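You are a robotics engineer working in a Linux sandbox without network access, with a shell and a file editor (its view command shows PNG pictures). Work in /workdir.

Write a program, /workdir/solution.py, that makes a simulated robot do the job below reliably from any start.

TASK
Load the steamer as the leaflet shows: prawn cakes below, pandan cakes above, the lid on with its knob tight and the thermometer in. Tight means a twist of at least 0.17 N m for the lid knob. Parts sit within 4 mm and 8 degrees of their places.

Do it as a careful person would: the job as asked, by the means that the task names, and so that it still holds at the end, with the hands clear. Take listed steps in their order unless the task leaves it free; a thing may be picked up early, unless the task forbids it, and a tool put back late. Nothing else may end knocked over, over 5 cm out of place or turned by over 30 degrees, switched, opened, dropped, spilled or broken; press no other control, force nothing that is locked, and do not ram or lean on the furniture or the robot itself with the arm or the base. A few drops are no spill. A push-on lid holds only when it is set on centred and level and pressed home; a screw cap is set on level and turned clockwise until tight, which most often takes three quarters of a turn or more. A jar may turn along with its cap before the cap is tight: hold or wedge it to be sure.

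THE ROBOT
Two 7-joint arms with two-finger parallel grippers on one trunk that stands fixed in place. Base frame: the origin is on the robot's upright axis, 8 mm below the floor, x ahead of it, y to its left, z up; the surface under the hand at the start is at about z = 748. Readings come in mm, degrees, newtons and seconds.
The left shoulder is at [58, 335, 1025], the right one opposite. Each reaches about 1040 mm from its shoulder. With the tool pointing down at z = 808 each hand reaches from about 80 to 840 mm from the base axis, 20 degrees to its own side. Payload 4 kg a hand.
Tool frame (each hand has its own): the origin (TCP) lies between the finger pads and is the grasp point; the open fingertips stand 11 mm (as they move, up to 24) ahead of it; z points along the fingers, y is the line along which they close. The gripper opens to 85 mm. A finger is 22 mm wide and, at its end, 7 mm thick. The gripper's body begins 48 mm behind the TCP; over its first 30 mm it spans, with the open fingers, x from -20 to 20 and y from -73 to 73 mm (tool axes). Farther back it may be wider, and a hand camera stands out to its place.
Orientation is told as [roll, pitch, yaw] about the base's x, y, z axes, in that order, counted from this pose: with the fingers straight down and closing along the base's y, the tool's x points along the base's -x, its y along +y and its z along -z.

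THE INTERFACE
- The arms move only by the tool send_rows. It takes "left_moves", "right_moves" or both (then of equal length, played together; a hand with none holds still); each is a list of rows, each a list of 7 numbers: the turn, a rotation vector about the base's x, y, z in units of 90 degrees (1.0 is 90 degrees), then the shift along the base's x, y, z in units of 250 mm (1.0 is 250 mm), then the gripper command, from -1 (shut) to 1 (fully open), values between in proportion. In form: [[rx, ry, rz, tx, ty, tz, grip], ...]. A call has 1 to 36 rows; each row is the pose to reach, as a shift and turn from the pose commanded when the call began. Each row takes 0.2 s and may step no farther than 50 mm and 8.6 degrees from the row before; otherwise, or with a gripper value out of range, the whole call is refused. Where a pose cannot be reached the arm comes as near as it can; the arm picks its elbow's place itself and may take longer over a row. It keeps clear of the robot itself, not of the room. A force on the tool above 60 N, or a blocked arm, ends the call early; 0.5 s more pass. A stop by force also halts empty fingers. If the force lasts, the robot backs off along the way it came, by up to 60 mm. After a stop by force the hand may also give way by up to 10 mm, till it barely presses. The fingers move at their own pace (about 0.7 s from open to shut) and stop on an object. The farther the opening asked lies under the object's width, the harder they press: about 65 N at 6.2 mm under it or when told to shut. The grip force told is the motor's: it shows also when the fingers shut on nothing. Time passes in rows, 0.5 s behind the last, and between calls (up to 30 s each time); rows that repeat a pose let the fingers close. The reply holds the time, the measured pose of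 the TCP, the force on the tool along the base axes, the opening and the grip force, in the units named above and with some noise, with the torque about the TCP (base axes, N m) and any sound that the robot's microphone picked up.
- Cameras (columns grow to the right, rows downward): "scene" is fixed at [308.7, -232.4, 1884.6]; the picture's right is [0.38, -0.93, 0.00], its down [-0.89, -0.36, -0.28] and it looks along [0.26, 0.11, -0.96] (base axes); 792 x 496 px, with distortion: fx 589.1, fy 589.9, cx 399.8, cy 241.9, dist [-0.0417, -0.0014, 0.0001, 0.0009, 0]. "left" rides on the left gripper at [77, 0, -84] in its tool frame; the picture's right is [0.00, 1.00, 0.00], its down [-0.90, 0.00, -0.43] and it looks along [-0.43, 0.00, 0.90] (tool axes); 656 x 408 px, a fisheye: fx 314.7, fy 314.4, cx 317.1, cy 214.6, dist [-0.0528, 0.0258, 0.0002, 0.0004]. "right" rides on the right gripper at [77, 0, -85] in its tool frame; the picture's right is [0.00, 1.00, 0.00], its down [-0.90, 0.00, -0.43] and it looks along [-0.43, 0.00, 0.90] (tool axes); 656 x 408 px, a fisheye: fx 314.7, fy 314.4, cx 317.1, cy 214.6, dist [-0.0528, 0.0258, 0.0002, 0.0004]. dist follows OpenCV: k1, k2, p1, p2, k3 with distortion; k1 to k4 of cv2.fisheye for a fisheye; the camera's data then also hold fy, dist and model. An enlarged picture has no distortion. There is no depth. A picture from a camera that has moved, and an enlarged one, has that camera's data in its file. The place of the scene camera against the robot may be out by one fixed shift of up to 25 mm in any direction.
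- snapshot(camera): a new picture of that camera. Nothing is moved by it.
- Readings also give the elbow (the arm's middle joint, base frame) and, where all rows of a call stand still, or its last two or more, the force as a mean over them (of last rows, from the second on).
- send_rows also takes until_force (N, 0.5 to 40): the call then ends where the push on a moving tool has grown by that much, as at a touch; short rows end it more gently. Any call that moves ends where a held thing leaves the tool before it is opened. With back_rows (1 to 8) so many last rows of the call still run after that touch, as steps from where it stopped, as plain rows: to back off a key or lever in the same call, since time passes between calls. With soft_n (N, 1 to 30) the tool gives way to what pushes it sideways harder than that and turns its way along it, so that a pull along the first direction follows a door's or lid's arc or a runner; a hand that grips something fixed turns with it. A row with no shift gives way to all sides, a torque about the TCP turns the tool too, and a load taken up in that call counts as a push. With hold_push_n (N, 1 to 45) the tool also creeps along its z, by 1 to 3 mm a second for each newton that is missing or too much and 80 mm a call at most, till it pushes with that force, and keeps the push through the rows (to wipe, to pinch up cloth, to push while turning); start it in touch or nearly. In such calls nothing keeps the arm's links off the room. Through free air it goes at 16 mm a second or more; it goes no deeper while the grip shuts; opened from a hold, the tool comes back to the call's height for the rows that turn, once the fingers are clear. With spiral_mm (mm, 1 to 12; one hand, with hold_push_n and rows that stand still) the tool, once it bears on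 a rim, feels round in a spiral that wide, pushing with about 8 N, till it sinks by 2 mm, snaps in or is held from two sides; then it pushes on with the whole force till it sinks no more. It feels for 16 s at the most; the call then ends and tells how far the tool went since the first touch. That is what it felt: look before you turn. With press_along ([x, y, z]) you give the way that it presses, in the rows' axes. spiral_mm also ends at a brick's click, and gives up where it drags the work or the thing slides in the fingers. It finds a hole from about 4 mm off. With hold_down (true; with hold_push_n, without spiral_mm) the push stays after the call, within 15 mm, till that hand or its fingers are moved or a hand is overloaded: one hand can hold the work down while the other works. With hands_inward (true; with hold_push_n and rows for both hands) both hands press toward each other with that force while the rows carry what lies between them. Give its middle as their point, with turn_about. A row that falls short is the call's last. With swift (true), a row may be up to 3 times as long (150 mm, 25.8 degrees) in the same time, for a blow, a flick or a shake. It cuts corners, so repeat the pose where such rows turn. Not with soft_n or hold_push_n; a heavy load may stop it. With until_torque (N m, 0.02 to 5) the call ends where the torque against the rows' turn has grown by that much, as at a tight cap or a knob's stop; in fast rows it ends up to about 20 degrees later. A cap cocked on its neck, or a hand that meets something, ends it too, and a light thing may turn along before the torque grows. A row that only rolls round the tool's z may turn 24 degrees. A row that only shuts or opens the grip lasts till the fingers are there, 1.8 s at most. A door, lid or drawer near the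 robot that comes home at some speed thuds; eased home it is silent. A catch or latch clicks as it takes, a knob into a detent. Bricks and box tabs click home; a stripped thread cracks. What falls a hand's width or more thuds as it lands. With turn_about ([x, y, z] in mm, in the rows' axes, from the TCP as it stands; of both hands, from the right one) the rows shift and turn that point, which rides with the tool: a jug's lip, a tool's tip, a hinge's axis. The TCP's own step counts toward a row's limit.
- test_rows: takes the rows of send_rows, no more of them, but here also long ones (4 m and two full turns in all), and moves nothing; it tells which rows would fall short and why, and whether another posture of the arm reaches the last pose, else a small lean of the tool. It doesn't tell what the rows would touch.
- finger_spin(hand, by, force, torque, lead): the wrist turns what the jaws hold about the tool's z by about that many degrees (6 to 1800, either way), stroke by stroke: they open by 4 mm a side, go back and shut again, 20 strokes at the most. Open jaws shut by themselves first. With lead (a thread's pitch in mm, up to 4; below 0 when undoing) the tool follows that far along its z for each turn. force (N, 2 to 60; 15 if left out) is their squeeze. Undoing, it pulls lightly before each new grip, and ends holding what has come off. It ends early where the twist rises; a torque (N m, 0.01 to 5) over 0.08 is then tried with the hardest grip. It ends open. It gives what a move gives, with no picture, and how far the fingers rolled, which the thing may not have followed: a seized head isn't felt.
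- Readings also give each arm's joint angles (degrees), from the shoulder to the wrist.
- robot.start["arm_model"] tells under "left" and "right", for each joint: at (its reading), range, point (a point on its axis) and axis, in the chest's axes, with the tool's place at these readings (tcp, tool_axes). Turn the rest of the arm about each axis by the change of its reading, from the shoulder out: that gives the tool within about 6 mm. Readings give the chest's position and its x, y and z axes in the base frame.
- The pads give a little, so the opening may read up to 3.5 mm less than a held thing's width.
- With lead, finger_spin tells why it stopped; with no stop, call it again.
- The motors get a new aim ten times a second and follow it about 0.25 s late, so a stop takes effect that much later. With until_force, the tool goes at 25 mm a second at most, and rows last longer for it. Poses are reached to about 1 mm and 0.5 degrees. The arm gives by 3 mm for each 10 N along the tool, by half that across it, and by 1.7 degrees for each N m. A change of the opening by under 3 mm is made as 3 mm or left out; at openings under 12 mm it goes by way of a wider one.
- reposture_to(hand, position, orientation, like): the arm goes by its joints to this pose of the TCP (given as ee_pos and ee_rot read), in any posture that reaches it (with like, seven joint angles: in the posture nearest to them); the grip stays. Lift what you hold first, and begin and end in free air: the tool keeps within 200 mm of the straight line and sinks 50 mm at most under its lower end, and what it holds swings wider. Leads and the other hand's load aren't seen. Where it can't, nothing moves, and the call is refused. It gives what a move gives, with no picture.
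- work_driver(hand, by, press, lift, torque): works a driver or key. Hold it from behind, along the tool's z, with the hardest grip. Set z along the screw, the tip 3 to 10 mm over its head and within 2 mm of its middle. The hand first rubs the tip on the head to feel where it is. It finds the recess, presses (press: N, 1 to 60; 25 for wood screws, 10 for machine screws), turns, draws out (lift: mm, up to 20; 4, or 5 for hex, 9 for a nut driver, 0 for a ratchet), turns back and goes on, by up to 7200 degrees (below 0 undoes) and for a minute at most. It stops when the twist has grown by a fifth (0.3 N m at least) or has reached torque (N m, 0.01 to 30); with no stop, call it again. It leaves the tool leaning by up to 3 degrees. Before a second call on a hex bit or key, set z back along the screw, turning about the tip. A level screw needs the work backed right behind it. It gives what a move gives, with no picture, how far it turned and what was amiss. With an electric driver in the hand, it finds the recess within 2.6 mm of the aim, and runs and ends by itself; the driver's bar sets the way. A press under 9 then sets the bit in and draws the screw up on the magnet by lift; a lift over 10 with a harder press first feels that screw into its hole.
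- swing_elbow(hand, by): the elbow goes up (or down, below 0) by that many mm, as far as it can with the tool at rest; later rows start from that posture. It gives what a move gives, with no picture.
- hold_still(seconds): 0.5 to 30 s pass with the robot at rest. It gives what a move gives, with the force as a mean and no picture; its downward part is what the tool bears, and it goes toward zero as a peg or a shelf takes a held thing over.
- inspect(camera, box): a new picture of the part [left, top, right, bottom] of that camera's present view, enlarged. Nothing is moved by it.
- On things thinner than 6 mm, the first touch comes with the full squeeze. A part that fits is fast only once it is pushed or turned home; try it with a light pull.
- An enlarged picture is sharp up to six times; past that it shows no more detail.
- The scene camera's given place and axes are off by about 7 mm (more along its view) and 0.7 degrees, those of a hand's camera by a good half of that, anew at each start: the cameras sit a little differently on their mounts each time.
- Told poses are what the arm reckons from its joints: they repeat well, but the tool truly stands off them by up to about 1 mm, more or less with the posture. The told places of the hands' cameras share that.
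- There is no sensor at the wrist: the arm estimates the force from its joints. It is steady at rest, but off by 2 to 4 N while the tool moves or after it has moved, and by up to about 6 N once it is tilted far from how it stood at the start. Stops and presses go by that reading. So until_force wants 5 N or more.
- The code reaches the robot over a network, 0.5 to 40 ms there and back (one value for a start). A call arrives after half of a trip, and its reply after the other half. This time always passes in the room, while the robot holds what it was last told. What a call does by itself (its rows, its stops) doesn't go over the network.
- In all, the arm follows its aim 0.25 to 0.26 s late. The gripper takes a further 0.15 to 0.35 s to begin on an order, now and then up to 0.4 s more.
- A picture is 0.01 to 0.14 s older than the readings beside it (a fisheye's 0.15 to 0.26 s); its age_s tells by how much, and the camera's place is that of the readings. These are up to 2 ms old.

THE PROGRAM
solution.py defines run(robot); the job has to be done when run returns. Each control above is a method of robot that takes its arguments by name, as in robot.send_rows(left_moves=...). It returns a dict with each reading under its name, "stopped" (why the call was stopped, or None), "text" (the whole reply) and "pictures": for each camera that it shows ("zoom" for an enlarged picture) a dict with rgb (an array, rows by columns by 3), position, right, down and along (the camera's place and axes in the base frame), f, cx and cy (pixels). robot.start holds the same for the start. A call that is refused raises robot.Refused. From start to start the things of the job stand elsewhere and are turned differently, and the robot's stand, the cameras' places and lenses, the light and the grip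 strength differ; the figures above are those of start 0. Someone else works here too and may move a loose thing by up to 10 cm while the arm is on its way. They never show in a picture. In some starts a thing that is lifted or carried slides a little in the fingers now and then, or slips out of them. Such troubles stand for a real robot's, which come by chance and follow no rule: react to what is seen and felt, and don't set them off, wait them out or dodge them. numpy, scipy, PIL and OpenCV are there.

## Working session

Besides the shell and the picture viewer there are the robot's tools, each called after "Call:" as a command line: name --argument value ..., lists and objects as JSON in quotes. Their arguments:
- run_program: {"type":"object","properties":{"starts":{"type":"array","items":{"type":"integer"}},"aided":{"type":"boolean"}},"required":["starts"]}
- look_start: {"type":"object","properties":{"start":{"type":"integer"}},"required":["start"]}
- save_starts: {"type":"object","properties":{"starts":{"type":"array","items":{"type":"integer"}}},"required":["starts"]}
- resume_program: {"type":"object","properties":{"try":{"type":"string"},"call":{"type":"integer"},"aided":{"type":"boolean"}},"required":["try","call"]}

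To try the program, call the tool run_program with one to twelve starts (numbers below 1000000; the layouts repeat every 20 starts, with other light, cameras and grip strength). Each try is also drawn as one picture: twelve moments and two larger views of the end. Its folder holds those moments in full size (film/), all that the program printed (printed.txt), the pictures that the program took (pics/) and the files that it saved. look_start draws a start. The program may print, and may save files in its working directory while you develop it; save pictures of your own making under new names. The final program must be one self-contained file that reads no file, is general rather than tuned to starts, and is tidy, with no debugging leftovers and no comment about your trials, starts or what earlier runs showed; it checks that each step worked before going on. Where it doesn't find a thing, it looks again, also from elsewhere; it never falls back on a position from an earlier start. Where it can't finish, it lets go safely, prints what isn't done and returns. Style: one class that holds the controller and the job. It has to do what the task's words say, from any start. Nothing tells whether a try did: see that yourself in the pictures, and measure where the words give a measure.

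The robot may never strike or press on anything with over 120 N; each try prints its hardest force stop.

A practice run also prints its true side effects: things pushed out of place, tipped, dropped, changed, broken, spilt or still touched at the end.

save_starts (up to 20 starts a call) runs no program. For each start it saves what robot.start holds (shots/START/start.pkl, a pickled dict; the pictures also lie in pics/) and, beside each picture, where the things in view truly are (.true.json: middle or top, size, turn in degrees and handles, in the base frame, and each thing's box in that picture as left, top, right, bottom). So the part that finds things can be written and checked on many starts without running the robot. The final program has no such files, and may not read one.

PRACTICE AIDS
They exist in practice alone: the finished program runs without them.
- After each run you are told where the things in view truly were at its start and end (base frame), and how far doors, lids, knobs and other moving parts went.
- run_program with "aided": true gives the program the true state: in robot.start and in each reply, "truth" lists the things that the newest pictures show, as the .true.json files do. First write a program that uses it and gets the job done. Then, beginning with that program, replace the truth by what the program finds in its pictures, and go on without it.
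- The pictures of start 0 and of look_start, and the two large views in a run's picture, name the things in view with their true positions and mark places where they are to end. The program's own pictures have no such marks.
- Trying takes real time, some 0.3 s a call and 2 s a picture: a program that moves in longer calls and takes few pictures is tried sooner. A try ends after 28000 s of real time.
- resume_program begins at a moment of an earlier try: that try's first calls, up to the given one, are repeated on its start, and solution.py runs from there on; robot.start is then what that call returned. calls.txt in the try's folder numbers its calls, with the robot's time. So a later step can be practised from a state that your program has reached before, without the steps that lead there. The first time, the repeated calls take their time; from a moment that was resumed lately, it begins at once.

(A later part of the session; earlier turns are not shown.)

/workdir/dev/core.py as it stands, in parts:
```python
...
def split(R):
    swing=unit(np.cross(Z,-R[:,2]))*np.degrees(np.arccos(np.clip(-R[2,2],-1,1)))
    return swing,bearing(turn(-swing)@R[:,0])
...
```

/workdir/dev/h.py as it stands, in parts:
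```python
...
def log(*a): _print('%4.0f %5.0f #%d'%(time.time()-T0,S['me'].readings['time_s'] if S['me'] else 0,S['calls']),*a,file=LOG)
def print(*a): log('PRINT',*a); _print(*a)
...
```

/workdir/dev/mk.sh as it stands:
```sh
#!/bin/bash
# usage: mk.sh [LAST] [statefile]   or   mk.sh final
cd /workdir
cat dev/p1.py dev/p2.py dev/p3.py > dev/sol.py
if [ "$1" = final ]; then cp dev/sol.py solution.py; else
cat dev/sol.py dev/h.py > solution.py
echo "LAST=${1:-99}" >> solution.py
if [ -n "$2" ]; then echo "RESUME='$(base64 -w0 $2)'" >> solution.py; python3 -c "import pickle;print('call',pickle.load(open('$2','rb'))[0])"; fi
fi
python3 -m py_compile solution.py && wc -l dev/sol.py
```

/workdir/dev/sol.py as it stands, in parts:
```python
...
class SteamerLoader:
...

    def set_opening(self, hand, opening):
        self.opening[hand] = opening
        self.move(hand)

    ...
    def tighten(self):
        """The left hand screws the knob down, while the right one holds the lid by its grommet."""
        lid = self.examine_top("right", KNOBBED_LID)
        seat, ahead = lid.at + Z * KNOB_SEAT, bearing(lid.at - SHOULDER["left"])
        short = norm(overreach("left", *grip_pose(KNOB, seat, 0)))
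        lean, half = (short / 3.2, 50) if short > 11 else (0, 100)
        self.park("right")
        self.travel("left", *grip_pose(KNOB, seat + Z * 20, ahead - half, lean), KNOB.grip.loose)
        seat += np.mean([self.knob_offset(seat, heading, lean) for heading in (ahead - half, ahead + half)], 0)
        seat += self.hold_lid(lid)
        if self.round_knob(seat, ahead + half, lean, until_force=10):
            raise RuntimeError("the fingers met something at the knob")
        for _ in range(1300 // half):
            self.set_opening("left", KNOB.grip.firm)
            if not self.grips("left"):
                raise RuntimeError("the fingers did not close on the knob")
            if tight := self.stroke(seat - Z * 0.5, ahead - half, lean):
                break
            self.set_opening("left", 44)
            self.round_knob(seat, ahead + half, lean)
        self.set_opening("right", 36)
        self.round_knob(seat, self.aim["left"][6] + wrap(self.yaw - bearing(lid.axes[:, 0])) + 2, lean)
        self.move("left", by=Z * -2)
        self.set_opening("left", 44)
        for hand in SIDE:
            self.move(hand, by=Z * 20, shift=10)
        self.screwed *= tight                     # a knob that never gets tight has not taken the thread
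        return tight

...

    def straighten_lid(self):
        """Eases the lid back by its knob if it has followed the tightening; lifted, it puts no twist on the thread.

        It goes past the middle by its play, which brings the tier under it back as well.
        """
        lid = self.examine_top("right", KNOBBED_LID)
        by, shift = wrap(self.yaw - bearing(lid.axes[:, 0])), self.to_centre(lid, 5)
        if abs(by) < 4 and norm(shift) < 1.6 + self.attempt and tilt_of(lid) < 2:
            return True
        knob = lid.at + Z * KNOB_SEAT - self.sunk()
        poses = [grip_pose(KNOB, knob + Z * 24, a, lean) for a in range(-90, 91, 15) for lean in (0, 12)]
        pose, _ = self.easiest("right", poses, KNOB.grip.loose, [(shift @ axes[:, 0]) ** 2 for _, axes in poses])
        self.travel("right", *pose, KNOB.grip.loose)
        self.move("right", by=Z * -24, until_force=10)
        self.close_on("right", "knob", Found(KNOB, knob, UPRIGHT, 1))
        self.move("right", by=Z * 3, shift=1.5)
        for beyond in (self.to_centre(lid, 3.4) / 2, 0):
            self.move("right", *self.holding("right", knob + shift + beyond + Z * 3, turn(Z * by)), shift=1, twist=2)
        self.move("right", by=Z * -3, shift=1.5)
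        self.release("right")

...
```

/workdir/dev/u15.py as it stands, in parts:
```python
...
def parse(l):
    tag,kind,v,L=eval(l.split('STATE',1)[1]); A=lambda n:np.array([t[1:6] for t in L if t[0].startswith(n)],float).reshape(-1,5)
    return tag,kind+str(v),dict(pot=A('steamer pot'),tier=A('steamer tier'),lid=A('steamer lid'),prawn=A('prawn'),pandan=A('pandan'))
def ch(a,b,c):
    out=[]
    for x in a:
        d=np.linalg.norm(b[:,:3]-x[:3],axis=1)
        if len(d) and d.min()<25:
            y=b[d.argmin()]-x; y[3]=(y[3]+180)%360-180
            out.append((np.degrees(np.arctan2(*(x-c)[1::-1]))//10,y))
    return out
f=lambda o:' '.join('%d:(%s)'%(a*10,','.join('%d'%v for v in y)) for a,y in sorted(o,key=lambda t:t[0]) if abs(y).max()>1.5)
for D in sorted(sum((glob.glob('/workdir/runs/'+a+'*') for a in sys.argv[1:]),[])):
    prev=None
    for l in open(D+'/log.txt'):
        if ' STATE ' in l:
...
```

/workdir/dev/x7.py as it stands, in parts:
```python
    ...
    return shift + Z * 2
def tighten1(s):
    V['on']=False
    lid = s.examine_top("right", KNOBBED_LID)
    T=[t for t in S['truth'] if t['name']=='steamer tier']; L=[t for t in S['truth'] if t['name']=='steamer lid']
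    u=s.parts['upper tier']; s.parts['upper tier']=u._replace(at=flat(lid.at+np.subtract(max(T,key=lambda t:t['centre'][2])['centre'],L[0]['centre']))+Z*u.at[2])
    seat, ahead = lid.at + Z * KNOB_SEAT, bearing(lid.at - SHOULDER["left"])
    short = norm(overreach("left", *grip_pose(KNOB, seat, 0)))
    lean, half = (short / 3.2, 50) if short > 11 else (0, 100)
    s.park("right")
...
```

Call:
run_program --starts '[402,403,404,406,407,408,409,410,411,412,414,417]' --aided true

```text
start 402: the program ran to its end; ended at 3269 s after 2651 calls; force stops 0; side effects: none; picture: runs/061_start402/film.png
truly, at the start (base frame, mm): steamer pot middle [514.0, -71.0, 770.0], turned -88.0 degrees; steamer tier middle [611.0, 151.0, 755.0], turned -92.0 degrees; prawn rice cake middle [368.0, 314.0, 745.0], turned -99.0 degrees; prawn rice cake middle [459.0, 124.0, 745.0], turned 18.0 degrees; prawn rice cake middle [356.0, 230.0, 745.0], turned -112.0 degrees; prawn rice cake middle [473.0, 367.0, 745.0], turned 57.0 degrees; prawn rice cake middle [569.0, 360.0, 745.0], turned 87.0 degrees; steamer tier middle [644.0, -328.0, 755.0], turned -88.0 degrees; pandan rice cake middle [369.0, 74.0, 745.0], turned 21.0 degrees; pandan rice cake middle [453.0, 222.0, 745.0], turned -45.0 degrees; pandan rice cake middle [347.0, 391.0, 745.0], turned -62.0 degrees; pandan rice cake middle [432.0, -267.0, 745.0], turned 175.0 degrees; pandan rice cake middle [343.0, -233.0, 745.0], turned -25.0 degrees; steamer lid middle [455.0, -437.0, 758.0], turned -88.0 degrees; thermometer middle [700.0, -456.0, 749.0], turned 81.0 degrees; lid knob middle [580.0, -576.0, 744.0], turned 25.0 degrees
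truly, at the end (base frame, mm): steamer pot middle [514.0, -71.0, 770.0], turned -88.0 degrees; steamer tier middle [516.0, -70.0, 823.0], turned -87.0 degrees; prawn rice cake middle [463.0, -72.0, 820.0], turned 149.0 degrees; steamer tier middle [515.0, -71.0, 861.0], turned -86.0 degrees; pandan rice cake middle [496.0, -21.0, 858.0], turned -80.0 degrees; pandan rice cake middle [503.0, -124.0, 860.0], turned -120.0 degrees; pandan rice cake middle [462.0, -77.0, 860.0], turned 42.0 degrees; pandan rice cake middle [556.0, -35.0, 858.0], turned -159.0 degrees; pandan rice cake middle [562.0, -99.0, 858.0], turned -132.0 degrees; steamer lid middle [514.0, -70.0, 902.0], turned -88.0 degrees; thermometer middle [700.0, -456.0, 749.0], turned 81.0 degrees; lid knob middle [514.0, -70.0, 928.0], turned 155.0 degrees; thermometer rest middle [628.0, -507.0, 749.0], turned -88.0 degrees; slotted steel die middle [441.0, -764.0, 742.0], turned -88.0 degrees; brass die middle [439.0, -854.0, 742.0], turned -88.0 degrees; wooden cradle middle [569.0, -860.0, 740.0], turned -88.0 degrees
The steamer is loaded.

start 403: the program ran to its end; ended at 3463 s after 2580 calls; force stops 0; side effects: none; picture: runs/061_start403/film.png
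truly, at the start (base frame, mm): steamer pot middle [469.0, -3.0, 775.0], turned -87.0 degrees; steamer tier middle [538.0, 226.0, 760.0], turned -90.0 degrees; prawn rice cake middle [514.0, 403.0, 750.0], turned 6.0 degrees; prawn rice cake middle [380.0, 198.0, 750.0], turned 169.0 degrees; prawn rice cake middle [376.0, 477.0, 750.0], turned -29.0 degrees; prawn rice cake middle [341.0, 374.0, 750.0], turned 132.0 degrees; prawn rice cake middle [589.0, 377.0, 750.0], turned 4.0 degrees; steamer tier middle [538.0, -240.0, 760.0], turned -92.0 degrees; pandan rice cake middle [432.0, 383.0, 750.0], turned 56.0 degrees; pandan rice cake middle [291.0, 151.0, 750.0], turned 0.0 degrees; pandan rice cake middle [357.0, 279.0, 750.0], turned -161.0 degrees; pandan rice cake middle [336.0, -176.0, 750.0], turned 165.0 degrees; pandan rice cake middle [389.0, -251.0, 750.0], turned 0.0 degrees; steamer lid middle [380.0, -391.0, 763.0], turned -92.0 degrees; thermometer middle [414.0, -578.0, 747.0], turned 125.0 degrees; lid knob middle [713.0, -335.0, 749.0], turned -74.0 degrees
truly, at the end (base frame, mm): steamer pot middle [469.0, -3.0, 775.0], turned -87.0 degrees; steamer tier middle [470.0, -2.0, 828.0], turned -160.0 degrees; prawn rice cake middle [451.0, 47.0, 825.0], turned -60.0 degrees; steamer tier middle [471.0, -2.0, 866.0], turned -94.0 degrees; pandan rice cake middle [458.0, 49.0, 863.0], turned -22.0 degrees; pandan rice cake middle [418.0, 0.0, 863.0], turned 54.0 degrees; pandan rice cake middle [508.0, -34.0, 867.0], turned -173.0 degrees; pandan rice cake middle [452.0, -50.0, 865.0], turned -155.0 degrees; pandan rice cake middle [516.0, 25.0, 863.0], turned -43.0 degrees; steamer lid middle [471.0, -2.0, 907.0], turned -87.0 degrees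; thermometer middle [414.0, -578.0, 747.0], turned 125.0 degrees; lid knob middle [471.0, -2.0, 933.0], turned -38.0 degrees; thermometer rest middle [541.0, -455.0, 754.0], turned -92.0 degrees; slotted steel die middle [336.0, -697.0, 747.0], turned -92.0 degrees
Setback: the lower tier slipped out of the left hand
Setback: the prawn cake 7 is not where it was
The steamer is loaded.

start 404: the program ran to its end; ended at 3288 s after 2518 calls; force stops 0; side effects: none; picture: runs/061_start404/film.png
truly, at the start (base frame, mm): steamer pot middle [565.0, -29.0, 774.0], turned -85.0 degrees; steamer tier middle [619.0, 203.0, 759.0], turned -89.0 degrees; prawn rice cake middle [545.0, 348.0, 749.0], turned 143.0 degrees; prawn rice cake middle [389.0, 277.0, 749.0], turned 83.0 degrees; prawn rice cake middle [431.0, 384.0, 749.0], turned 76.0 degrees; prawn rice cake middle [462.0, 304.0, 749.0], turned -83.0 degrees; prawn rice cake middle [662.0, 376.0, 749.0], turned 111.0 degrees; steamer tier middle [626.0, -254.0, 759.0], turned -87.0 degrees; pandan rice cake middle [392.0, 143.0, 749.0], turned -56.0 degrees; pandan rice cake middle [379.0, 11.0, 749.0], turned 103.0 degrees; pandan rice cake middle [460.0, 223.0, 749.0], turned -88.0 degrees; pandan rice cake middle [384.0, -138.0, 749.0], turned 106.0 degrees; pandan rice cake middle [405.0, -233.0, 749.0], turned -103.0 degrees; steamer lid middle [485.0, -501.0, 762.0], turned 176.0 degrees; thermometer middle [493.0, -249.0, 753.0], turned -29.0 degrees; lid knob middle [643.0, -396.0, 748.0], turned -69.0 degrees
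truly, at the end (base frame, mm): steamer pot middle [565.0, -29.0, 774.0], turned -85.0 degrees; steamer tier middle [567.0, -31.0, 827.0], turned -86.0 degrees; prawn rice cake middle [612.0, -58.0, 825.0], turned -139.0 degrees; steamer tier middle [565.0, -30.0, 865.0], turned -86.0 degrees; pandan rice cake middle [513.0, -33.0, 863.0], turned -10.0 degrees; pandan rice cake middle [610.0, -58.0, 863.0], turned 73.0 degrees; pandan rice cake middle [545.0, 20.0, 863.0], turned -136.0 degrees; pandan rice cake middle [552.0, -83.0, 863.0], turned 151.0 degrees; pandan rice cake middle [607.0, 5.0, 863.0], turned -73.0 degrees; steamer lid middle [565.0, -30.0, 906.0], turned -86.0 degrees; thermometer middle [493.0, -249.0, 753.0], turned -29.0 degrees; lid knob middle [565.0, -30.0, 932.0], turned 25.0 degrees; thermometer rest middle [644.0, -465.0, 758.0], turned -89.0 degrees; slotted steel die middle [455.0, -719.0, 746.0], turned -89.0 degrees; brass die middle [452.0, -809.0, 746.0], turned -89.0 degrees; wooden cradle middle [582.0, -817.0, 745.0], turned -89.0 degrees
The steamer is loaded.

start 406: the program ran to its end; ended at 3979 s after 3097 calls; force stops 0; side effects: none; picture: runs/061_start406/film.png
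truly, at the start (base frame, mm): steamer pot middle [515.0, 9.0, 783.0], turned -90.0 degrees; steamer tier middle [621.0, 226.0, 768.0], turned -88.0 degrees; prawn rice cake middle [374.0, 446.0, 758.0], turned -43.0 degrees; prawn rice cake middle [383.0, 305.0, 758.0], turned 136.0 degrees; prawn rice cake middle [464.0, 408.0, 758.0], turned -153.0 degrees; prawn rice cake middle [479.0, 329.0, 758.0], turned -1.0 degrees; prawn rice cake middle [586.0, 381.0, 758.0], turned 133.0 degrees; steamer tier middle [561.0, -233.0, 768.0], turned -90.0 degrees; pandan rice cake middle [570.0, 466.0, 758.0], turned 149.0 degrees; pandan rice cake middle [359.0, 170.0, 758.0], turned -104.0 degrees; pandan rice cake middle [467.0, 198.0, 758.0], turned -17.0 degrees; pandan rice cake middle [692.0, 55.0, 758.0], turned 103.0 degrees; pandan rice cake middle [391.0, -259.0, 758.0], turned 69.0 degrees; steamer lid middle [436.0, -511.0, 771.0], turned -167.0 degrees; thermometer middle [706.0, -369.0, 766.0], turned -65.0 degrees; lid knob middle [392.0, -187.0, 757.0], turned 75.0 degrees
truly, at the end (base frame, mm): steamer pot middle [516.0, 9.0, 783.0], turned -91.0 degrees; steamer tier middle [514.0, 11.0, 836.0], turned -91.0 degrees; prawn rice cake middle [462.0, 11.0, 833.0], turned 131.0 degrees; steamer tier middle [515.0, 11.0, 874.0], turned -93.0 degrees; pandan rice cake middle [502.0, 63.0, 871.0], turned 136.0 degrees; pandan rice cake middle [462.0, 13.0, 871.0], turned -81.0 degrees; pandan rice cake middle [555.0, -23.0, 871.0], turned -30.0 degrees; pandan rice cake middle [559.0, 40.0, 871.0], turned 79.0 degrees; pandan rice cake middle [495.0, -39.0, 871.0], turned 98.0 degrees; steamer lid middle [515.0, 11.0, 915.0], turned -91.0 degrees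; thermometer middle [706.0, -369.0, 766.0], turned -65.0 degrees; lid knob middle [515.0, 11.0, 941.0], turned 94.0 degrees; thermometer rest middle [612.0, -431.0, 762.0], turned -90.0 degrees; slotted steel die middle [416.0, -680.0, 755.0], turned -90.0 degrees; wooden cradle middle [540.0, -781.0, 753.0], turned -90.0 degrees; brass die middle [410.0, -770.0, 755.0], turned -90.0 degrees
Setback: stopped in row 2 (right hand): the held thing left the tool; the commanded pose is now the measured one
The steamer is loaded.

start 407: the program ran to its end; ended at 3773 s after 2980 calls; force stops 1, the hardest at 60 N; side effects: none; picture: runs/061_start407/film.png
truly, at the start (base frame, mm): steamer pot middle [551.0, -3.0, 782.0], turned -94.0 degrees; steamer tier middle [703.0, 250.0, 767.0], turned -104.0 degrees; prawn rice cake middle [451.0, 358.0, 757.0], turned -83.0 degrees; prawn rice cake middle [464.0, 465.0, 757.0], turned 136.0 degrees; prawn rice cake middle [548.0, 364.0, 757.0], turned -103.0 degrees; prawn rice cake middle [560.0, 436.0, 757.0], turned -107.0 degrees; prawn rice cake middle [768.0, 409.0, 757.0], turned 23.0 degrees; steamer tier middle [666.0, -235.0, 767.0], turned -96.0 degrees; pandan rice cake middle [440.0, 251.0, 757.0], turned -170.0 degrees; pandan rice cake middle [486.0, 147.0, 757.0], turned 63.0 degrees; pandan rice cake middle [519.0, 274.0, 757.0], turned 101.0 degrees; pandan rice cake middle [471.0, -148.0, 757.0], turned -152.0 degrees; pandan rice cake middle [495.0, -251.0, 757.0], turned -178.0 degrees; steamer lid middle [473.0, -402.0, 770.0], turned -97.0 degrees; thermometer middle [678.0, -415.0, 765.0], turned 143.0 degrees; lid knob middle [808.0, -356.0, 756.0], turned 64.0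 degrees
truly, at the end (base frame, mm): steamer pot middle [551.0, -3.0, 782.0], turned -94.0 degrees; steamer tier middle [553.0, -3.0, 835.0], turned -166.0 degrees; prawn rice cake middle [595.0, -37.0, 832.0], turned -178.0 degrees; steamer tier middle [552.0, -2.0, 873.0], turned -95.0 degrees; pandan rice cake middle [538.0, 50.0, 873.0], turned 92.0 degrees; pandan rice cake middle [606.0, -16.0, 876.0], turned 51.0 degrees; pandan rice cake middle [498.0, 27.0, 886.0], turned 105.0 degrees; pandan rice cake middle [588.0, 46.0, 876.0], turned -172.0 degrees; pandan rice cake middle [532.0, -51.0, 870.0], turned 151.0 degrees; steamer lid middle [551.0, -2.0, 915.0], turned -97.0 degrees; thermometer middle [678.0, -415.0, 765.0], turned 143.0 degrees; lid knob middle [551.0, -2.0, 941.0], turned 97.0 degrees; thermometer rest middle [650.0, -454.0, 761.0], turned -95.0 degrees; slotted steel die middle [440.0, -690.0, 754.0], turned -94.0 degrees; brass die middle [429.0, -779.0, 754.0], turned -94.0 degrees
Setback: the lid is not where it was
Setback: stopped in row 1 (right hand): the force on the tool passed its limit at 60 N (the readings are from after the stop); the commanded pose is now the measured one
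The steamer is loaded.

start 408: the program ran to its end; ended at 3714 s after 2842 calls; force stops 0; side effects: none; picture: runs/061_start408/film.png
truly, at the start (base frame, mm): steamer pot middle [526.0, -107.0, 778.0], turned -92.0 degrees; steamer tier middle [650.0, 151.0, 763.0], turned -107.0 degrees; prawn rice cake middle [409.0, 288.0, 753.0], turned -92.0 degrees; prawn rice cake middle [389.0, 50.0, 753.0], turned 114.0 degrees; prawn rice cake middle [469.0, 217.0, 753.0], turned -80.0 degrees; prawn rice cake middle [551.0, 364.0, 753.0], turned 41.0 degrees; prawn rice cake middle [385.0, 219.0, 753.0], turned 22.0 degrees; steamer tier middle [605.0, -335.0, 763.0], turned -92.0 degrees; pandan rice cake middle [470.0, 58.0, 753.0], turned -103.0 degrees; pandan rice cake middle [398.0, 360.0, 753.0], turned 63.0 degrees; pandan rice cake middle [485.0, 128.0, 753.0], turned -104.0 degrees; pandan rice cake middle [346.0, -148.0, 753.0], turned 22.0 degrees; pandan rice cake middle [461.0, -279.0, 753.0], turned -27.0 degrees; steamer lid middle [455.0, -579.0, 766.0], turned -103.0 degrees; thermometer middle [627.0, -486.0, 756.0], turned -45.0 degrees; lid knob middle [372.0, -373.0, 752.0], turned -36.0 degrees
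truly, at the end (base frame, mm): steamer pot middle [526.0, -107.0, 778.0], turned -92.0 degrees; steamer tier middle [528.0, -107.0, 831.0], turned -164.0 degrees; prawn rice cake middle [510.0, -157.0, 828.0], turned -100.0 degrees; steamer tier middle [526.0, -106.0, 869.0], turned -95.0 degrees; pandan rice cake middle [473.0, -102.0, 866.0], turned -86.0 degrees; pandan rice cake middle [474.0, -149.0, 872.0], turned -128.0 degrees; pandan rice cake middle [515.0, -56.0, 866.0], turned -96.0 degrees; pandan rice cake middle [543.0, -141.0, 878.0], turned -110.0 degrees; pandan rice cake middle [571.0, -80.0, 866.0], turned -5.0 degrees; steamer lid middle [525.0, -107.0, 910.0], turned -93.0 degrees; thermometer middle [627.0, -486.0, 756.0], turned -45.0 degrees; lid knob middle [525.0, -107.0, 936.0], turned 4.0 degrees; thermometer rest middle [608.0, -551.0, 757.0], turned -92.0 degrees; slotted steel die middle [404.0, -793.0, 750.0], turned -92.0 degrees; wooden cradle middle [525.0, -898.0, 748.0], turned -92.0 degrees
The steamer is loaded.

start 409: the program ran to its end; ended at 3907 s after 3073 calls; force stops 0; side effects: none; picture: runs/061_start409/film.png
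truly, at the start (base frame, mm): steamer pot middle [606.0, -67.0, 777.0], turned -85.0 degrees; steamer tier middle [644.0, 190.0, 762.0], turned -85.0 degrees; prawn rice cake middle [456.0, 391.0, 752.0], turned -133.0 degrees; prawn rice cake middle [433.0, 246.0, 752.0], turned -37.0 degrees; prawn rice cake middle [384.0, 350.0, 752.0], turned -178.0 degrees; prawn rice cake middle [628.0, 433.0, 752.0], turned 94.0 degrees; prawn rice cake middle [536.0, 321.0, 752.0], turned 90.0 degrees; steamer tier middle [692.0, -309.0, 762.0], turned -86.0 degrees; pandan rice cake middle [447.0, 170.0, 752.0], turned -75.0 degrees; pandan rice cake middle [442.0, 93.0, 752.0], turned 105.0 degrees; pandan rice cake middle [645.0, 353.0, 752.0], turned 107.0 degrees; pandan rice cake middle [451.0, -305.0, 752.0], turned 89.0 degrees; pandan rice cake middle [547.0, -276.0, 752.0], turned -176.0 degrees; steamer lid middle [520.0, -466.0, 765.0], turned -84.0 degrees; thermometer middle [861.0, -413.0, 749.0], turned 65.0 degrees; lid knob middle [779.0, -549.0, 751.0], turned 17.0 degrees
truly, at the end (base frame, mm): steamer pot middle [606.0, -67.0, 777.0], turned -85.0 degrees; steamer tier middle [606.0, -67.0, 830.0], turned -85.0 degrees; prawn rice cake middle [553.0, -70.0, 827.0], turned 173.0 degrees; prawn rice cake middle [594.0, -118.0, 827.0], turned -130.0 degrees; steamer tier middle [607.0, -65.0, 868.0], turned -85.0 degrees; pandan rice cake middle [555.0, -69.0, 865.0], turned -47.0 degrees; pandan rice cake middle [588.0, -15.0, 865.0], turned 78.0 degrees; pandan rice cake middle [653.0, -92.0, 865.0], turned 49.0 degrees; pandan rice cake middle [595.0, -116.0, 865.0], turned 151.0 degrees; pandan rice cake middle [648.0, -30.0, 865.0], turned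 -146.0 degrees; steamer lid middle [607.0, -66.0, 909.0], turned -87.0 degrees; thermometer middle [861.0, -413.0, 749.0], turned 65.0 degrees; lid knob middle [607.0, -66.0, 935.0], turned 51.0 degrees; thermometer rest middle [704.0, -485.0, 756.0], turned -86.0 degrees; slotted steel die middle [527.0, -749.0, 749.0], turned -86.0 degrees; brass die middle [529.0, -839.0, 749.0], turned -86.0 degrees
Setback: the pandan cake 1 slipped out of the right hand
The steamer is loaded.

start 410: the program ran to its end; ended at 4176 s after 3109 calls; force stops 0; side effects: none; picture: runs/061_start410/film.png
truly, at the start (base frame, mm): steamer pot middle [433.0, 2.0, 768.0], turned 96.0 degrees; steamer tier middle [581.0, 265.0, 753.0], turned -86.0 degrees; prawn rice cake middle [389.0, 381.0, 743.0], turned -162.0 degrees; prawn rice cake middle [326.0, 296.0, 743.0], turned -107.0 degrees; prawn rice cake middle [379.0, 149.0, 743.0], turned -82.0 degrees; prawn rice cake middle [436.0, 313.0, 743.0], turned -79.0 degrees; prawn rice cake middle [316.0, 447.0, 743.0], turned -1.0 degrees; steamer tier middle [592.0, -206.0, 753.0], turned -80.0 degrees; pandan rice cake middle [476.0, 461.0, 743.0], turned 110.0 degrees; pandan rice cake middle [324.0, 215.0, 743.0], turned 73.0 degrees; pandan rice cake middle [409.0, 223.0, 743.0], turned -84.0 degrees; pandan rice cake middle [366.0, -152.0, 743.0], turned 156.0 degrees; pandan rice cake middle [431.0, -258.0, 743.0], turned -33.0 degrees; steamer lid middle [463.0, -508.0, 756.0], turned 180.0 degrees; thermometer middle [771.0, -336.0, 747.0], turned -37.0 degrees; lid knob middle [715.0, -496.0, 742.0], turned -126.0 degrees
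truly, at the end (base frame, mm): steamer pot middle [433.0, 2.0, 768.0], turned 96.0 degrees; steamer tier middle [432.0, 1.0, 821.0], turned -84.0 degrees; prawn rice cake middle [379.0, -4.0, 818.0], turned 49.0 degrees; steamer tier middle [433.0, 0.0, 859.0], turned -85.0 degrees; pandan rice cake middle [381.0, -3.0, 856.0], turned 175.0 degrees; pandan rice cake middle [478.0, -26.0, 856.0], turned 69.0 degrees; pandan rice cake middle [413.0, 50.0, 856.0], turned -143.0 degrees; pandan rice cake middle [421.0, -50.0, 856.0], turned -141.0 degrees; pandan rice cake middle [474.0, 36.0, 856.0], turned -5.0 degrees; steamer lid middle [434.0, 0.0, 900.0], turned -84.0 degrees; thermometer middle [771.0, -336.0, 747.0], turned -37.0 degrees; lid knob middle [434.0, 0.0, 926.0], turned -78.0 degrees; thermometer rest middle [623.0, -428.0, 747.0], turned -85.0 degrees; slotted steel die middle [452.0, -696.0, 740.0], turned -85.0 degrees; wooden cradle middle [586.0, -783.0, 738.0], turned -85.0 degrees; brass die middle [456.0, -786.0, 740.0], turned -85.0 degrees
Setback: the prawn cake 5 slipped out of the left hand
Setback: the pandan cake 2 is not where it was
The steamer is loaded.

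start 411: the program ran to its end; ended at 3233 s after 2465 calls; force stops 0; side effects: none; picture: runs/061_start411/film.png
truly, at the start (base frame, mm): steamer pot middle [498.0, 5.0, 780.0], turned -92.0 degrees; steamer tier middle [597.0, 260.0, 765.0], turned -93.0 degrees; prawn rice cake middle [446.0, 255.0, 755.0], turned -145.0 degrees; prawn rice cake middle [676.0, 423.0, 755.0], turned -2.0 degrees; prawn rice cake middle [424.0, 452.0, 755.0], turned -135.0 degrees; prawn rice cake middle [346.0, 196.0, 755.0], turned -95.0 degrees; prawn rice cake middle [328.0, 471.0, 755.0], turned -32.0 degrees; steamer tier middle [591.0, -220.0, 765.0], turned -85.0 degrees; pandan rice cake middle [400.0, 360.0, 755.0], turned 51.0 degrees; pandan rice cake middle [423.0, 166.0, 755.0], turned 124.0 degrees; pandan rice cake middle [542.0, 456.0, 755.0], turned -12.0 degrees; pandan rice cake middle [352.0, -154.0, 755.0], turned -96.0 degrees; pandan rice cake middle [410.0, -282.0, 755.0], turned -165.0 degrees; steamer lid middle [409.0, -453.0, 768.0], turned 10.0 degrees; thermometer middle [772.0, -314.0, 758.0], turned -9.0 degrees; lid knob middle [566.0, -490.0, 753.0], turned -61.0 degrees
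truly, at the end (base frame, mm): steamer pot middle [499.0, 5.0, 780.0], turned -92.0 degrees; steamer tier middle [500.0, 3.0, 833.0], turned -93.0 degrees; prawn rice cake middle [486.0, 54.0, 830.0], turned -31.0 degrees; prawn rice cake middle [546.0, 32.0, 830.0], turned -44.0 degrees; steamer tier middle [499.0, 4.0, 871.0], turned -92.0 degrees; pandan rice cake middle [541.0, -27.0, 868.0], turned 44.0 degrees; pandan rice cake middle [473.0, 5.0, 874.0], turned 157.0 degrees; pandan rice cake middle [486.0, 55.0, 868.0], turned -43.0 degrees; pandan rice cake middle [480.0, -45.0, 870.0], turned -27.0 degrees; pandan rice cake middle [543.0, 33.0, 868.0], turned -137.0 degrees; steamer lid middle [499.0, 4.0, 912.0], turned -92.0 degrees; thermometer middle [772.0, -314.0, 758.0], turned -9.0 degrees; lid knob middle [499.0, 4.0, 937.0], turned 53.0 degrees; thermometer rest middle [587.0, -425.0, 759.0], turned -90.0 degrees; slotted steel die middle [391.0, -674.0, 752.0], turned -90.0 degrees; wooden cradle middle [516.0, -775.0, 750.0], turned -90.0 degrees
Setback: stopped in row 1 (right hand): the held thing left the tool; the commanded pose is now the measured one
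The steamer is loaded.

start 412: the program ran to its end; ended at 2843 s after 2202 calls; force stops 0; side effects: none; picture: runs/061_start412/film.png
truly, at the start (base frame, mm): steamer pot middle [584.0, -51.0, 774.0], turned -93.0 degrees; steamer tier middle [703.0, 163.0, 759.0], turned -7.0 degrees; prawn rice cake middle [454.0, 101.0, 749.0], turned -65.0 degrees; prawn rice cake middle [442.0, 418.0, 749.0], turned 172.0 degrees; prawn rice cake middle [536.0, 400.0, 749.0], turned 146.0 degrees; prawn rice cake middle [715.0, 331.0, 749.0], turned -140.0 degrees; prawn rice cake middle [466.0, 312.0, 749.0], turned 158.0 degrees; steamer tier middle [689.0, -273.0, 759.0], turned -90.0 degrees; pandan rice cake middle [555.0, 276.0, 749.0], turned -9.0 degrees; pandan rice cake middle [390.0, -32.0, 749.0], turned -121.0 degrees; pandan rice cake middle [538.0, 188.0, 749.0], turned -84.0 degrees; pandan rice cake middle [476.0, -198.0, 749.0], turned 105.0 degrees; pandan rice cake middle [510.0, -282.0, 749.0], turned 53.0 degrees; steamer lid middle [488.0, -477.0, 762.0], turned -92.0 degrees; thermometer middle [800.0, -485.0, 752.0], turned -136.0 degrees; lid knob middle [634.0, -410.0, 748.0], turned -153.0 degrees
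truly, at the end (base frame, mm): steamer pot middle [595.0, -52.0, 774.0], turned -91.0 degrees; steamer tier middle [596.0, -52.0, 827.0], turned -17.0 degrees; prawn rice cake middle [639.0, -84.0, 824.0], turned -64.0 degrees; steamer tier middle [597.0, -53.0, 865.0], turned -81.0 degrees; pandan rice cake middle [543.0, -62.0, 862.0], turned 18.0 degrees; pandan rice cake middle [649.0, -40.0, 878.0], turned 38.0 degrees; pandan rice cake middle [572.0, -7.0, 862.0], turned -122.0 degrees; pandan rice cake middle [629.0, -87.0, 868.0], turned -114.0 degrees; pandan rice cake middle [622.0, -7.0, 868.0], turned 104.0 degrees; steamer lid middle [598.0, -53.0, 907.0], turned -93.0 degrees; thermometer middle [800.0, -485.0, 752.0], turned -136.0 degrees; lid knob middle [598.0, -53.0, 932.0], turned -79.0 degrees; thermometer rest middle [653.0, -511.0, 753.0], turned -92.0 degrees; slotted steel die middle [448.0, -753.0, 746.0], turned -92.0 degrees
The steamer is loaded.

start 414: the program ran to its end; ended at 3489 s after 2719 calls; force stops 1, the hardest at 60 N; side effects: none; picture: runs/061_start414/film.png
truly, at the start (base frame, mm): steamer pot middle [575.0, 102.0, 769.0], turned -84.0 degrees; steamer tier middle [619.0, 325.0, 754.0], turned 92.0 degrees; prawn rice cake middle [368.0, 564.0, 744.0], turned 77.0 degrees; prawn rice cake middle [373.0, 384.0, 744.0], turned -93.0 degrees; prawn rice cake middle [587.0, 483.0, 744.0], turned 110.0 degrees; prawn rice cake middle [455.0, 404.0, 744.0], turned -68.0 degrees; prawn rice cake middle [474.0, 524.0, 744.0], turned -81.0 degrees; steamer tier middle [645.0, -107.0, 754.0], turned -85.0 degrees; pandan rice cake middle [448.0, 257.0, 744.0], turned -81.0 degrees;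 pandan rice cake middle [358.0, 175.0, 744.0], turned 127.0 degrees; pandan rice cake middle [471.0, 332.0, 744.0], turned -85.0 degrees; pandan rice cake middle [453.0, -81.0, 744.0], turned -87.0 degrees; pandan rice cake middle [421.0, -175.0, 744.0], turned -4.0 degrees; steamer lid middle [506.0, -341.0, 757.0], turned 12.0 degrees; thermometer middle [477.0, -183.0, 747.0], turned 66.0 degrees; lid knob middle [801.0, -309.0, 743.0], turned 111.0 degrees
truly, at the end (base frame, mm): steamer pot middle [576.0, 103.0, 769.0], turned -84.0 degrees; steamer tier middle [575.0, 104.0, 822.0], turned 60.0 degrees; prawn rice cake middle [620.0, 77.0, 819.0], turned 68.0 degrees; prawn rice cake middle [554.0, 152.0, 819.0], turned -106.0 degrees; prawn rice cake middle [613.0, 141.0, 819.0], turned -45.0 degrees; steamer tier middle [576.0, 103.0, 860.0], turned -84.0 degrees; pandan rice cake middle [554.0, 151.0, 857.0], turned -178.0 degrees; pandan rice cake middle [603.0, 148.0, 863.0], turned 124.0 degrees; pandan rice cake middle [621.0, 92.0, 863.0], turned -135.0 degrees; pandan rice cake middle [564.0, 50.0, 857.0], turned 18.0 degrees; pandan rice cake middle [522.0, 98.0, 859.0], turned -25.0 degrees; steamer lid middle [576.0, 104.0, 901.0], turned -85.0 degrees; thermometer middle [477.0, -183.0, 747.0], turned 66.0 degrees; lid knob middle [576.0, 104.0, 927.0], turned 144.0 degrees; thermometer rest middle [687.0, -327.0, 748.0], turned -85.0 degrees; slotted steel die middle [513.0, -592.0, 741.0], turned -85.0 degrees
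Setback: stopped in row 1 (right hand): the force on the tool passed its limit at 60 N (the readings are from after the stop); the commanded pose is now the measured one
The steamer is loaded.

start 417: the program ran to its end; ended at 3658 s after 2903 calls; force stops 0; side effects: none; picture: runs/061_start417/film.png
truly, at the start (base frame, mm): steamer pot middle [563.0, -46.0, 774.0], turned -86.0 degrees; steamer tier middle [581.0, 193.0, 759.0], turned -86.0 degrees; prawn rice cake middle [367.0, 431.0, 749.0], turned -75.0 degrees; prawn rice cake middle [507.0, 418.0, 749.0], turned 66.0 degrees; prawn rice cake middle [613.0, 439.0, 749.0], turned 23.0 degrees; prawn rice cake middle [735.0, 374.0, 749.0], turned 105.0 degrees; prawn rice cake middle [529.0, 339.0, 749.0], turned -96.0 degrees; steamer tier middle [659.0, -269.0, 759.0], turned -87.0 degrees; pandan rice cake middle [425.0, 197.0, 749.0], turned -79.0 degrees; pandan rice cake middle [405.0, 99.0, 749.0], turned 63.0 degrees; pandan rice cake middle [429.0, 280.0, 749.0], turned 147.0 degrees; pandan rice cake middle [435.0, -199.0, 749.0], turned 33.0 degrees; pandan rice cake middle [516.0, -305.0, 749.0], turned -94.0 degrees; steamer lid middle [490.0, -453.0, 762.0], turned -85.0 degrees; thermometer middle [627.0, -539.0, 757.0], turned 49.0 degrees; lid knob middle [753.0, -395.0, 748.0], turned 101.0 degrees
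truly, at the end (base frame, mm): steamer pot middle [564.0, -46.0, 774.0], turned -86.0 degrees; steamer tier middle [565.0, -46.0, 827.0], turned -87.0 degrees; prawn rice cake middle [550.0, -98.0, 824.0], turned -12.0 degrees; steamer tier middle [563.0, -46.0, 865.0], turned -16.0 degrees; pandan rice cake middle [548.0, -96.0, 862.0], turned 176.0 degrees; pandan rice cake middle [510.0, -47.0, 862.0], turned 82.0 degrees; pandan rice cake middle [547.0, 3.0, 862.0], turned 88.0 degrees; pandan rice cake middle [605.0, -15.0, 862.0], turned 56.0 degrees; pandan rice cake middle [607.0, -76.0, 862.0], turned 179.0 degrees; steamer lid middle [563.0, -46.0, 906.0], turned -86.0 degrees; thermometer middle [627.0, -539.0, 757.0], turned 49.0 degrees; lid knob middle [563.0, -46.0, 932.0], turned 128.0 degrees; thermometer rest middle [677.0, -477.0, 758.0], turned 93.0 degrees; slotted steel die middle [497.0, -738.0, 746.0], turned -87.0 degrees; brass die middle [498.0, -828.0, 746.0], turned -87.0 degrees
Setback: the upper tier is not where it was
The steamer is loaded.
```

```bash
cd /workdir && dev/mk.sh final; cd dev && cat > u17.py <<'EOF'
import sys; a=sys.argv[1:]; sys.argv=sys.argv[:1]
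from u15 import *
N=collections.Counter(); K=collections.Counter(); T=collections.Counter()
for D in sorted(sum((glob.glob('/workdir/runs/'+x+'*') for x in a),[])):
    prev=None; out=[]; P=collections.Counter()
    for l in open(D+'/log.txt'):
        if ' PRINT ' in l: P[l.split('PRINT')[1].strip().replace('Setback: ','')[:45]]+=1
        if ' STATE ' in l:
            tag,kind,d=parse(l)
            if not(len(d['pot']) and len(d['lid']) and len(d['tier'])==2): continue
            if prev and prev['lid'][0,4]<4:
                for k in('prawn','pandan'): prev[k]=prev[k][prev[k][:,4]<2]
                c={k:ch(prev[k],d[k],d['pot'][0]) for k in d}
                Y=[y for k in('prawn','pandan') for _,y in c[k]]
                tilt=any(abs(y[4])>4 for y in Y); ev=tilt or any(abs(y[3])>2.5 for y in Y) or abs(c['tier'][-1][1][3])>1.5
                N[kind,tag]+=1; K[kind,tag]+=ev; T[kind,tag]+=tilt
                if ev: out.append('%s %s%s'%(l.split()[2],kind,'!'*tilt))
            prev=d
    print(D[-3:],*out,dict(P))
for ph in sorted({k[0] for k in N}): print(ph,'  '.join('%s %d%s/%d'%(k[1].replace('set_opening','o').replace('straighten_lid','m').replace('tighten1','m').replace('hold_lid','m'),K[k],'!'*T[k],N[k]) for k in sorted(N,key=lambda k:k[1].split('.')[-1]) if k[0]==ph and (N[k]>8 or K[k])))
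EOF
python3 u17.py 061
```

```text
1458 dev/sol.py
402 #2531 close! {'The steamer is loaded.': 1}
403 #432 feel0 #735 close! {'the lower tier slipped out of the left hand': 1, 'the prawn cake 7 is not where it was': 1, 'The steamer is loaded.': 1}
404 #646 lift0 #721 close #745 close #1106 close #1953 lift1 #2237 close {'The steamer is loaded.': 1}
406 #1550 close #2739 lift0 {'stopped in row 2 (right hand): the held thing': 1, 'The steamer is loaded.': 1}
407 #592 lift2 #640 close #1178 close! #1323 close {'the lid is not where it was': 1, 'stopped in row 1 (right hand): the force on t': 1, 'The steamer is loaded.': 1}
408 #308 close #1629 lift0 #1631 drop! #2444 drop! #2710 drop! {'The steamer is loaded.': 1}
409 #1657 st! {'the pandan cake 1 slipped out of the right ha': 1, 'The steamer is loaded.': 1}
410 {'the prawn cake 5 slipped out of the left hand': 1, 'the pandan cake 2 is not where it was': 1, 'The steamer is loaded.': 1}
411 #478 lift0 #746 close! #945 close! #1072 close! #1213 lift2 #1626 lift0 #1719 st! #2260 lift0 {'stopped in row 1 (right hand): the held thing': 1, 'The steamer is loaded.': 1}
412 #493 lift1! {'The steamer is loaded.': 1}
414 #777 feel1 #965 lift0! #1023 feel1 #1110 close #1213 lift0! #1354 close {'stopped in row 1 (right hand): the force on t': 1, 'The steamer is loaded.': 1}
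417 #1393 close #1796 close #1991 close #2358 lift2 #2408 close {'the upper tier is not where it was': 1, 'The steamer is loaded.': 1}
close rm24 0/617  ro0 20!!!!!!/629
down00 ro36.1 0/47  lm0.2 0/47  lm0.3 0/47  lo44.4 0/47
down01 ro36.1 0/50  lm0.2 0/50  lm0.3 0/50  lo44.4 0/50
down10 ro36.1 0/62  lm0.2 0/62  lm0.3 0/62  lo44.4 0/62
down11 ro36.1 0/52  lm0.2 0/52  lm0.3 0/53  lo44.4 0/53
drop ro36 3!!!/413
feel0 lm0 0/97  lturn_by_feel0 1/1593  ro19 0/97
feel1 lm0 0/117  lturn_by_feel0 0/1913  ro19 2/117
free0 lo0 0/65  lo30 0/42  lo44 0/42  lm0 0/59  lm30 0/42  lm44 0/42  lm48 0/65
free1 lo0 0/68  lo30 0/14  lo44 0/14  lm0 0/66  lm30 0/14  lm44 0/14  lm48 0/68
free2 lo0 0/81  lo30 0/28  lo44 0/28  lm0 0/77  lm30 0/28  lm44 0/28  lm48 0/81
lift0 rm0.1 8!!/214
lift1 rm0.1 2!/199  rm0.2 0/199
lift2 rm0.1 3/214  rm0.2 0/214
st rm48.1 0/107  rm48.2 0/107  ro30.3 0/107  rm30.4 0/107  rm30.5 0/107  rm30.6 0/107  rm30.7 2!!/107  ro48.8 0/107  rrelease48.9 0/107
```

```bash
cd /workdir; ls; ls dev; wc -l dev/p1.py dev/p2.py dev/p3.py solution.py; cat dev/mk.sh
```

```text
__pycache__
dev
pics
runs
shots
solution.py
start0
a.py
base.py
cal0.py
cal0_left.npy
cal0_right.npy
cal1.py
core.py
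e0.py
e1.py
e2.py
e3.py
e4.py
e5.py
e6.py
e7.py
e8.py
e9.py
ed.py
g1.py
gs.py
h.py
lg.sh
mk.sh
mkr.py
mont.py
ov.py
p1.py
p1_v3.py
p1_v4.py
p1_v5.py
p2.py
p2_v3.py
p2_v4.py
p2_v5.py
p3.py
p3_old.py
p3_v2.py
p3_v3.py
p3_v4.py
p3_v5.py
prof.py
res.py
rg.sh
sl.py
sol.py
solold.py
st.sh
sub.py
t1.py
t2.py
t3.py
t4.py
t5.py
t6.py
t7.py
t8.py
tg.sh
tj.py
tk.py
tr.py
ts.py
tz.py
u1.py
u10.py
u11.py
u12.py
u13.py
u14.py
u15.py
u16.py
u17.py
u2.py
u3.py
u4.py
u5.py
u6.py
u7.py
u8.py
u9.py
util.py
v1.py
v2.py
v3.py
v4.py
v5.py
v_.py
vt.py
x1.py
x2.py
x3.py
x4.py
x5.py
x6.py
x7.py
   368 dev/p1.py
   266 dev/p2.py
   824 dev/p3.py
  1458 solution.py
  2916 total
#!/bin/bash
# usage: mk.sh [LAST] [statefile]   or   mk.sh final
cd /workdir
cat dev/p1.py dev/p2.py dev/p3.py > dev/sol.py
if [ "$1" = final ]; then cp dev/sol.py solution.py; else
cat dev/sol.py dev/h.py > solution.py
echo "LAST=${1:-99}" >> solution.py
if [ -n "$2" ]; then echo "RESUME='$(base64 -w0 $2)'" >> solution.py; python3 -c "import pickle;print('call',pickle.load(open('$2','rb'))[0])"; fi
fi
python3 -m py_compile solution.py && wc -l dev/sol.py
```

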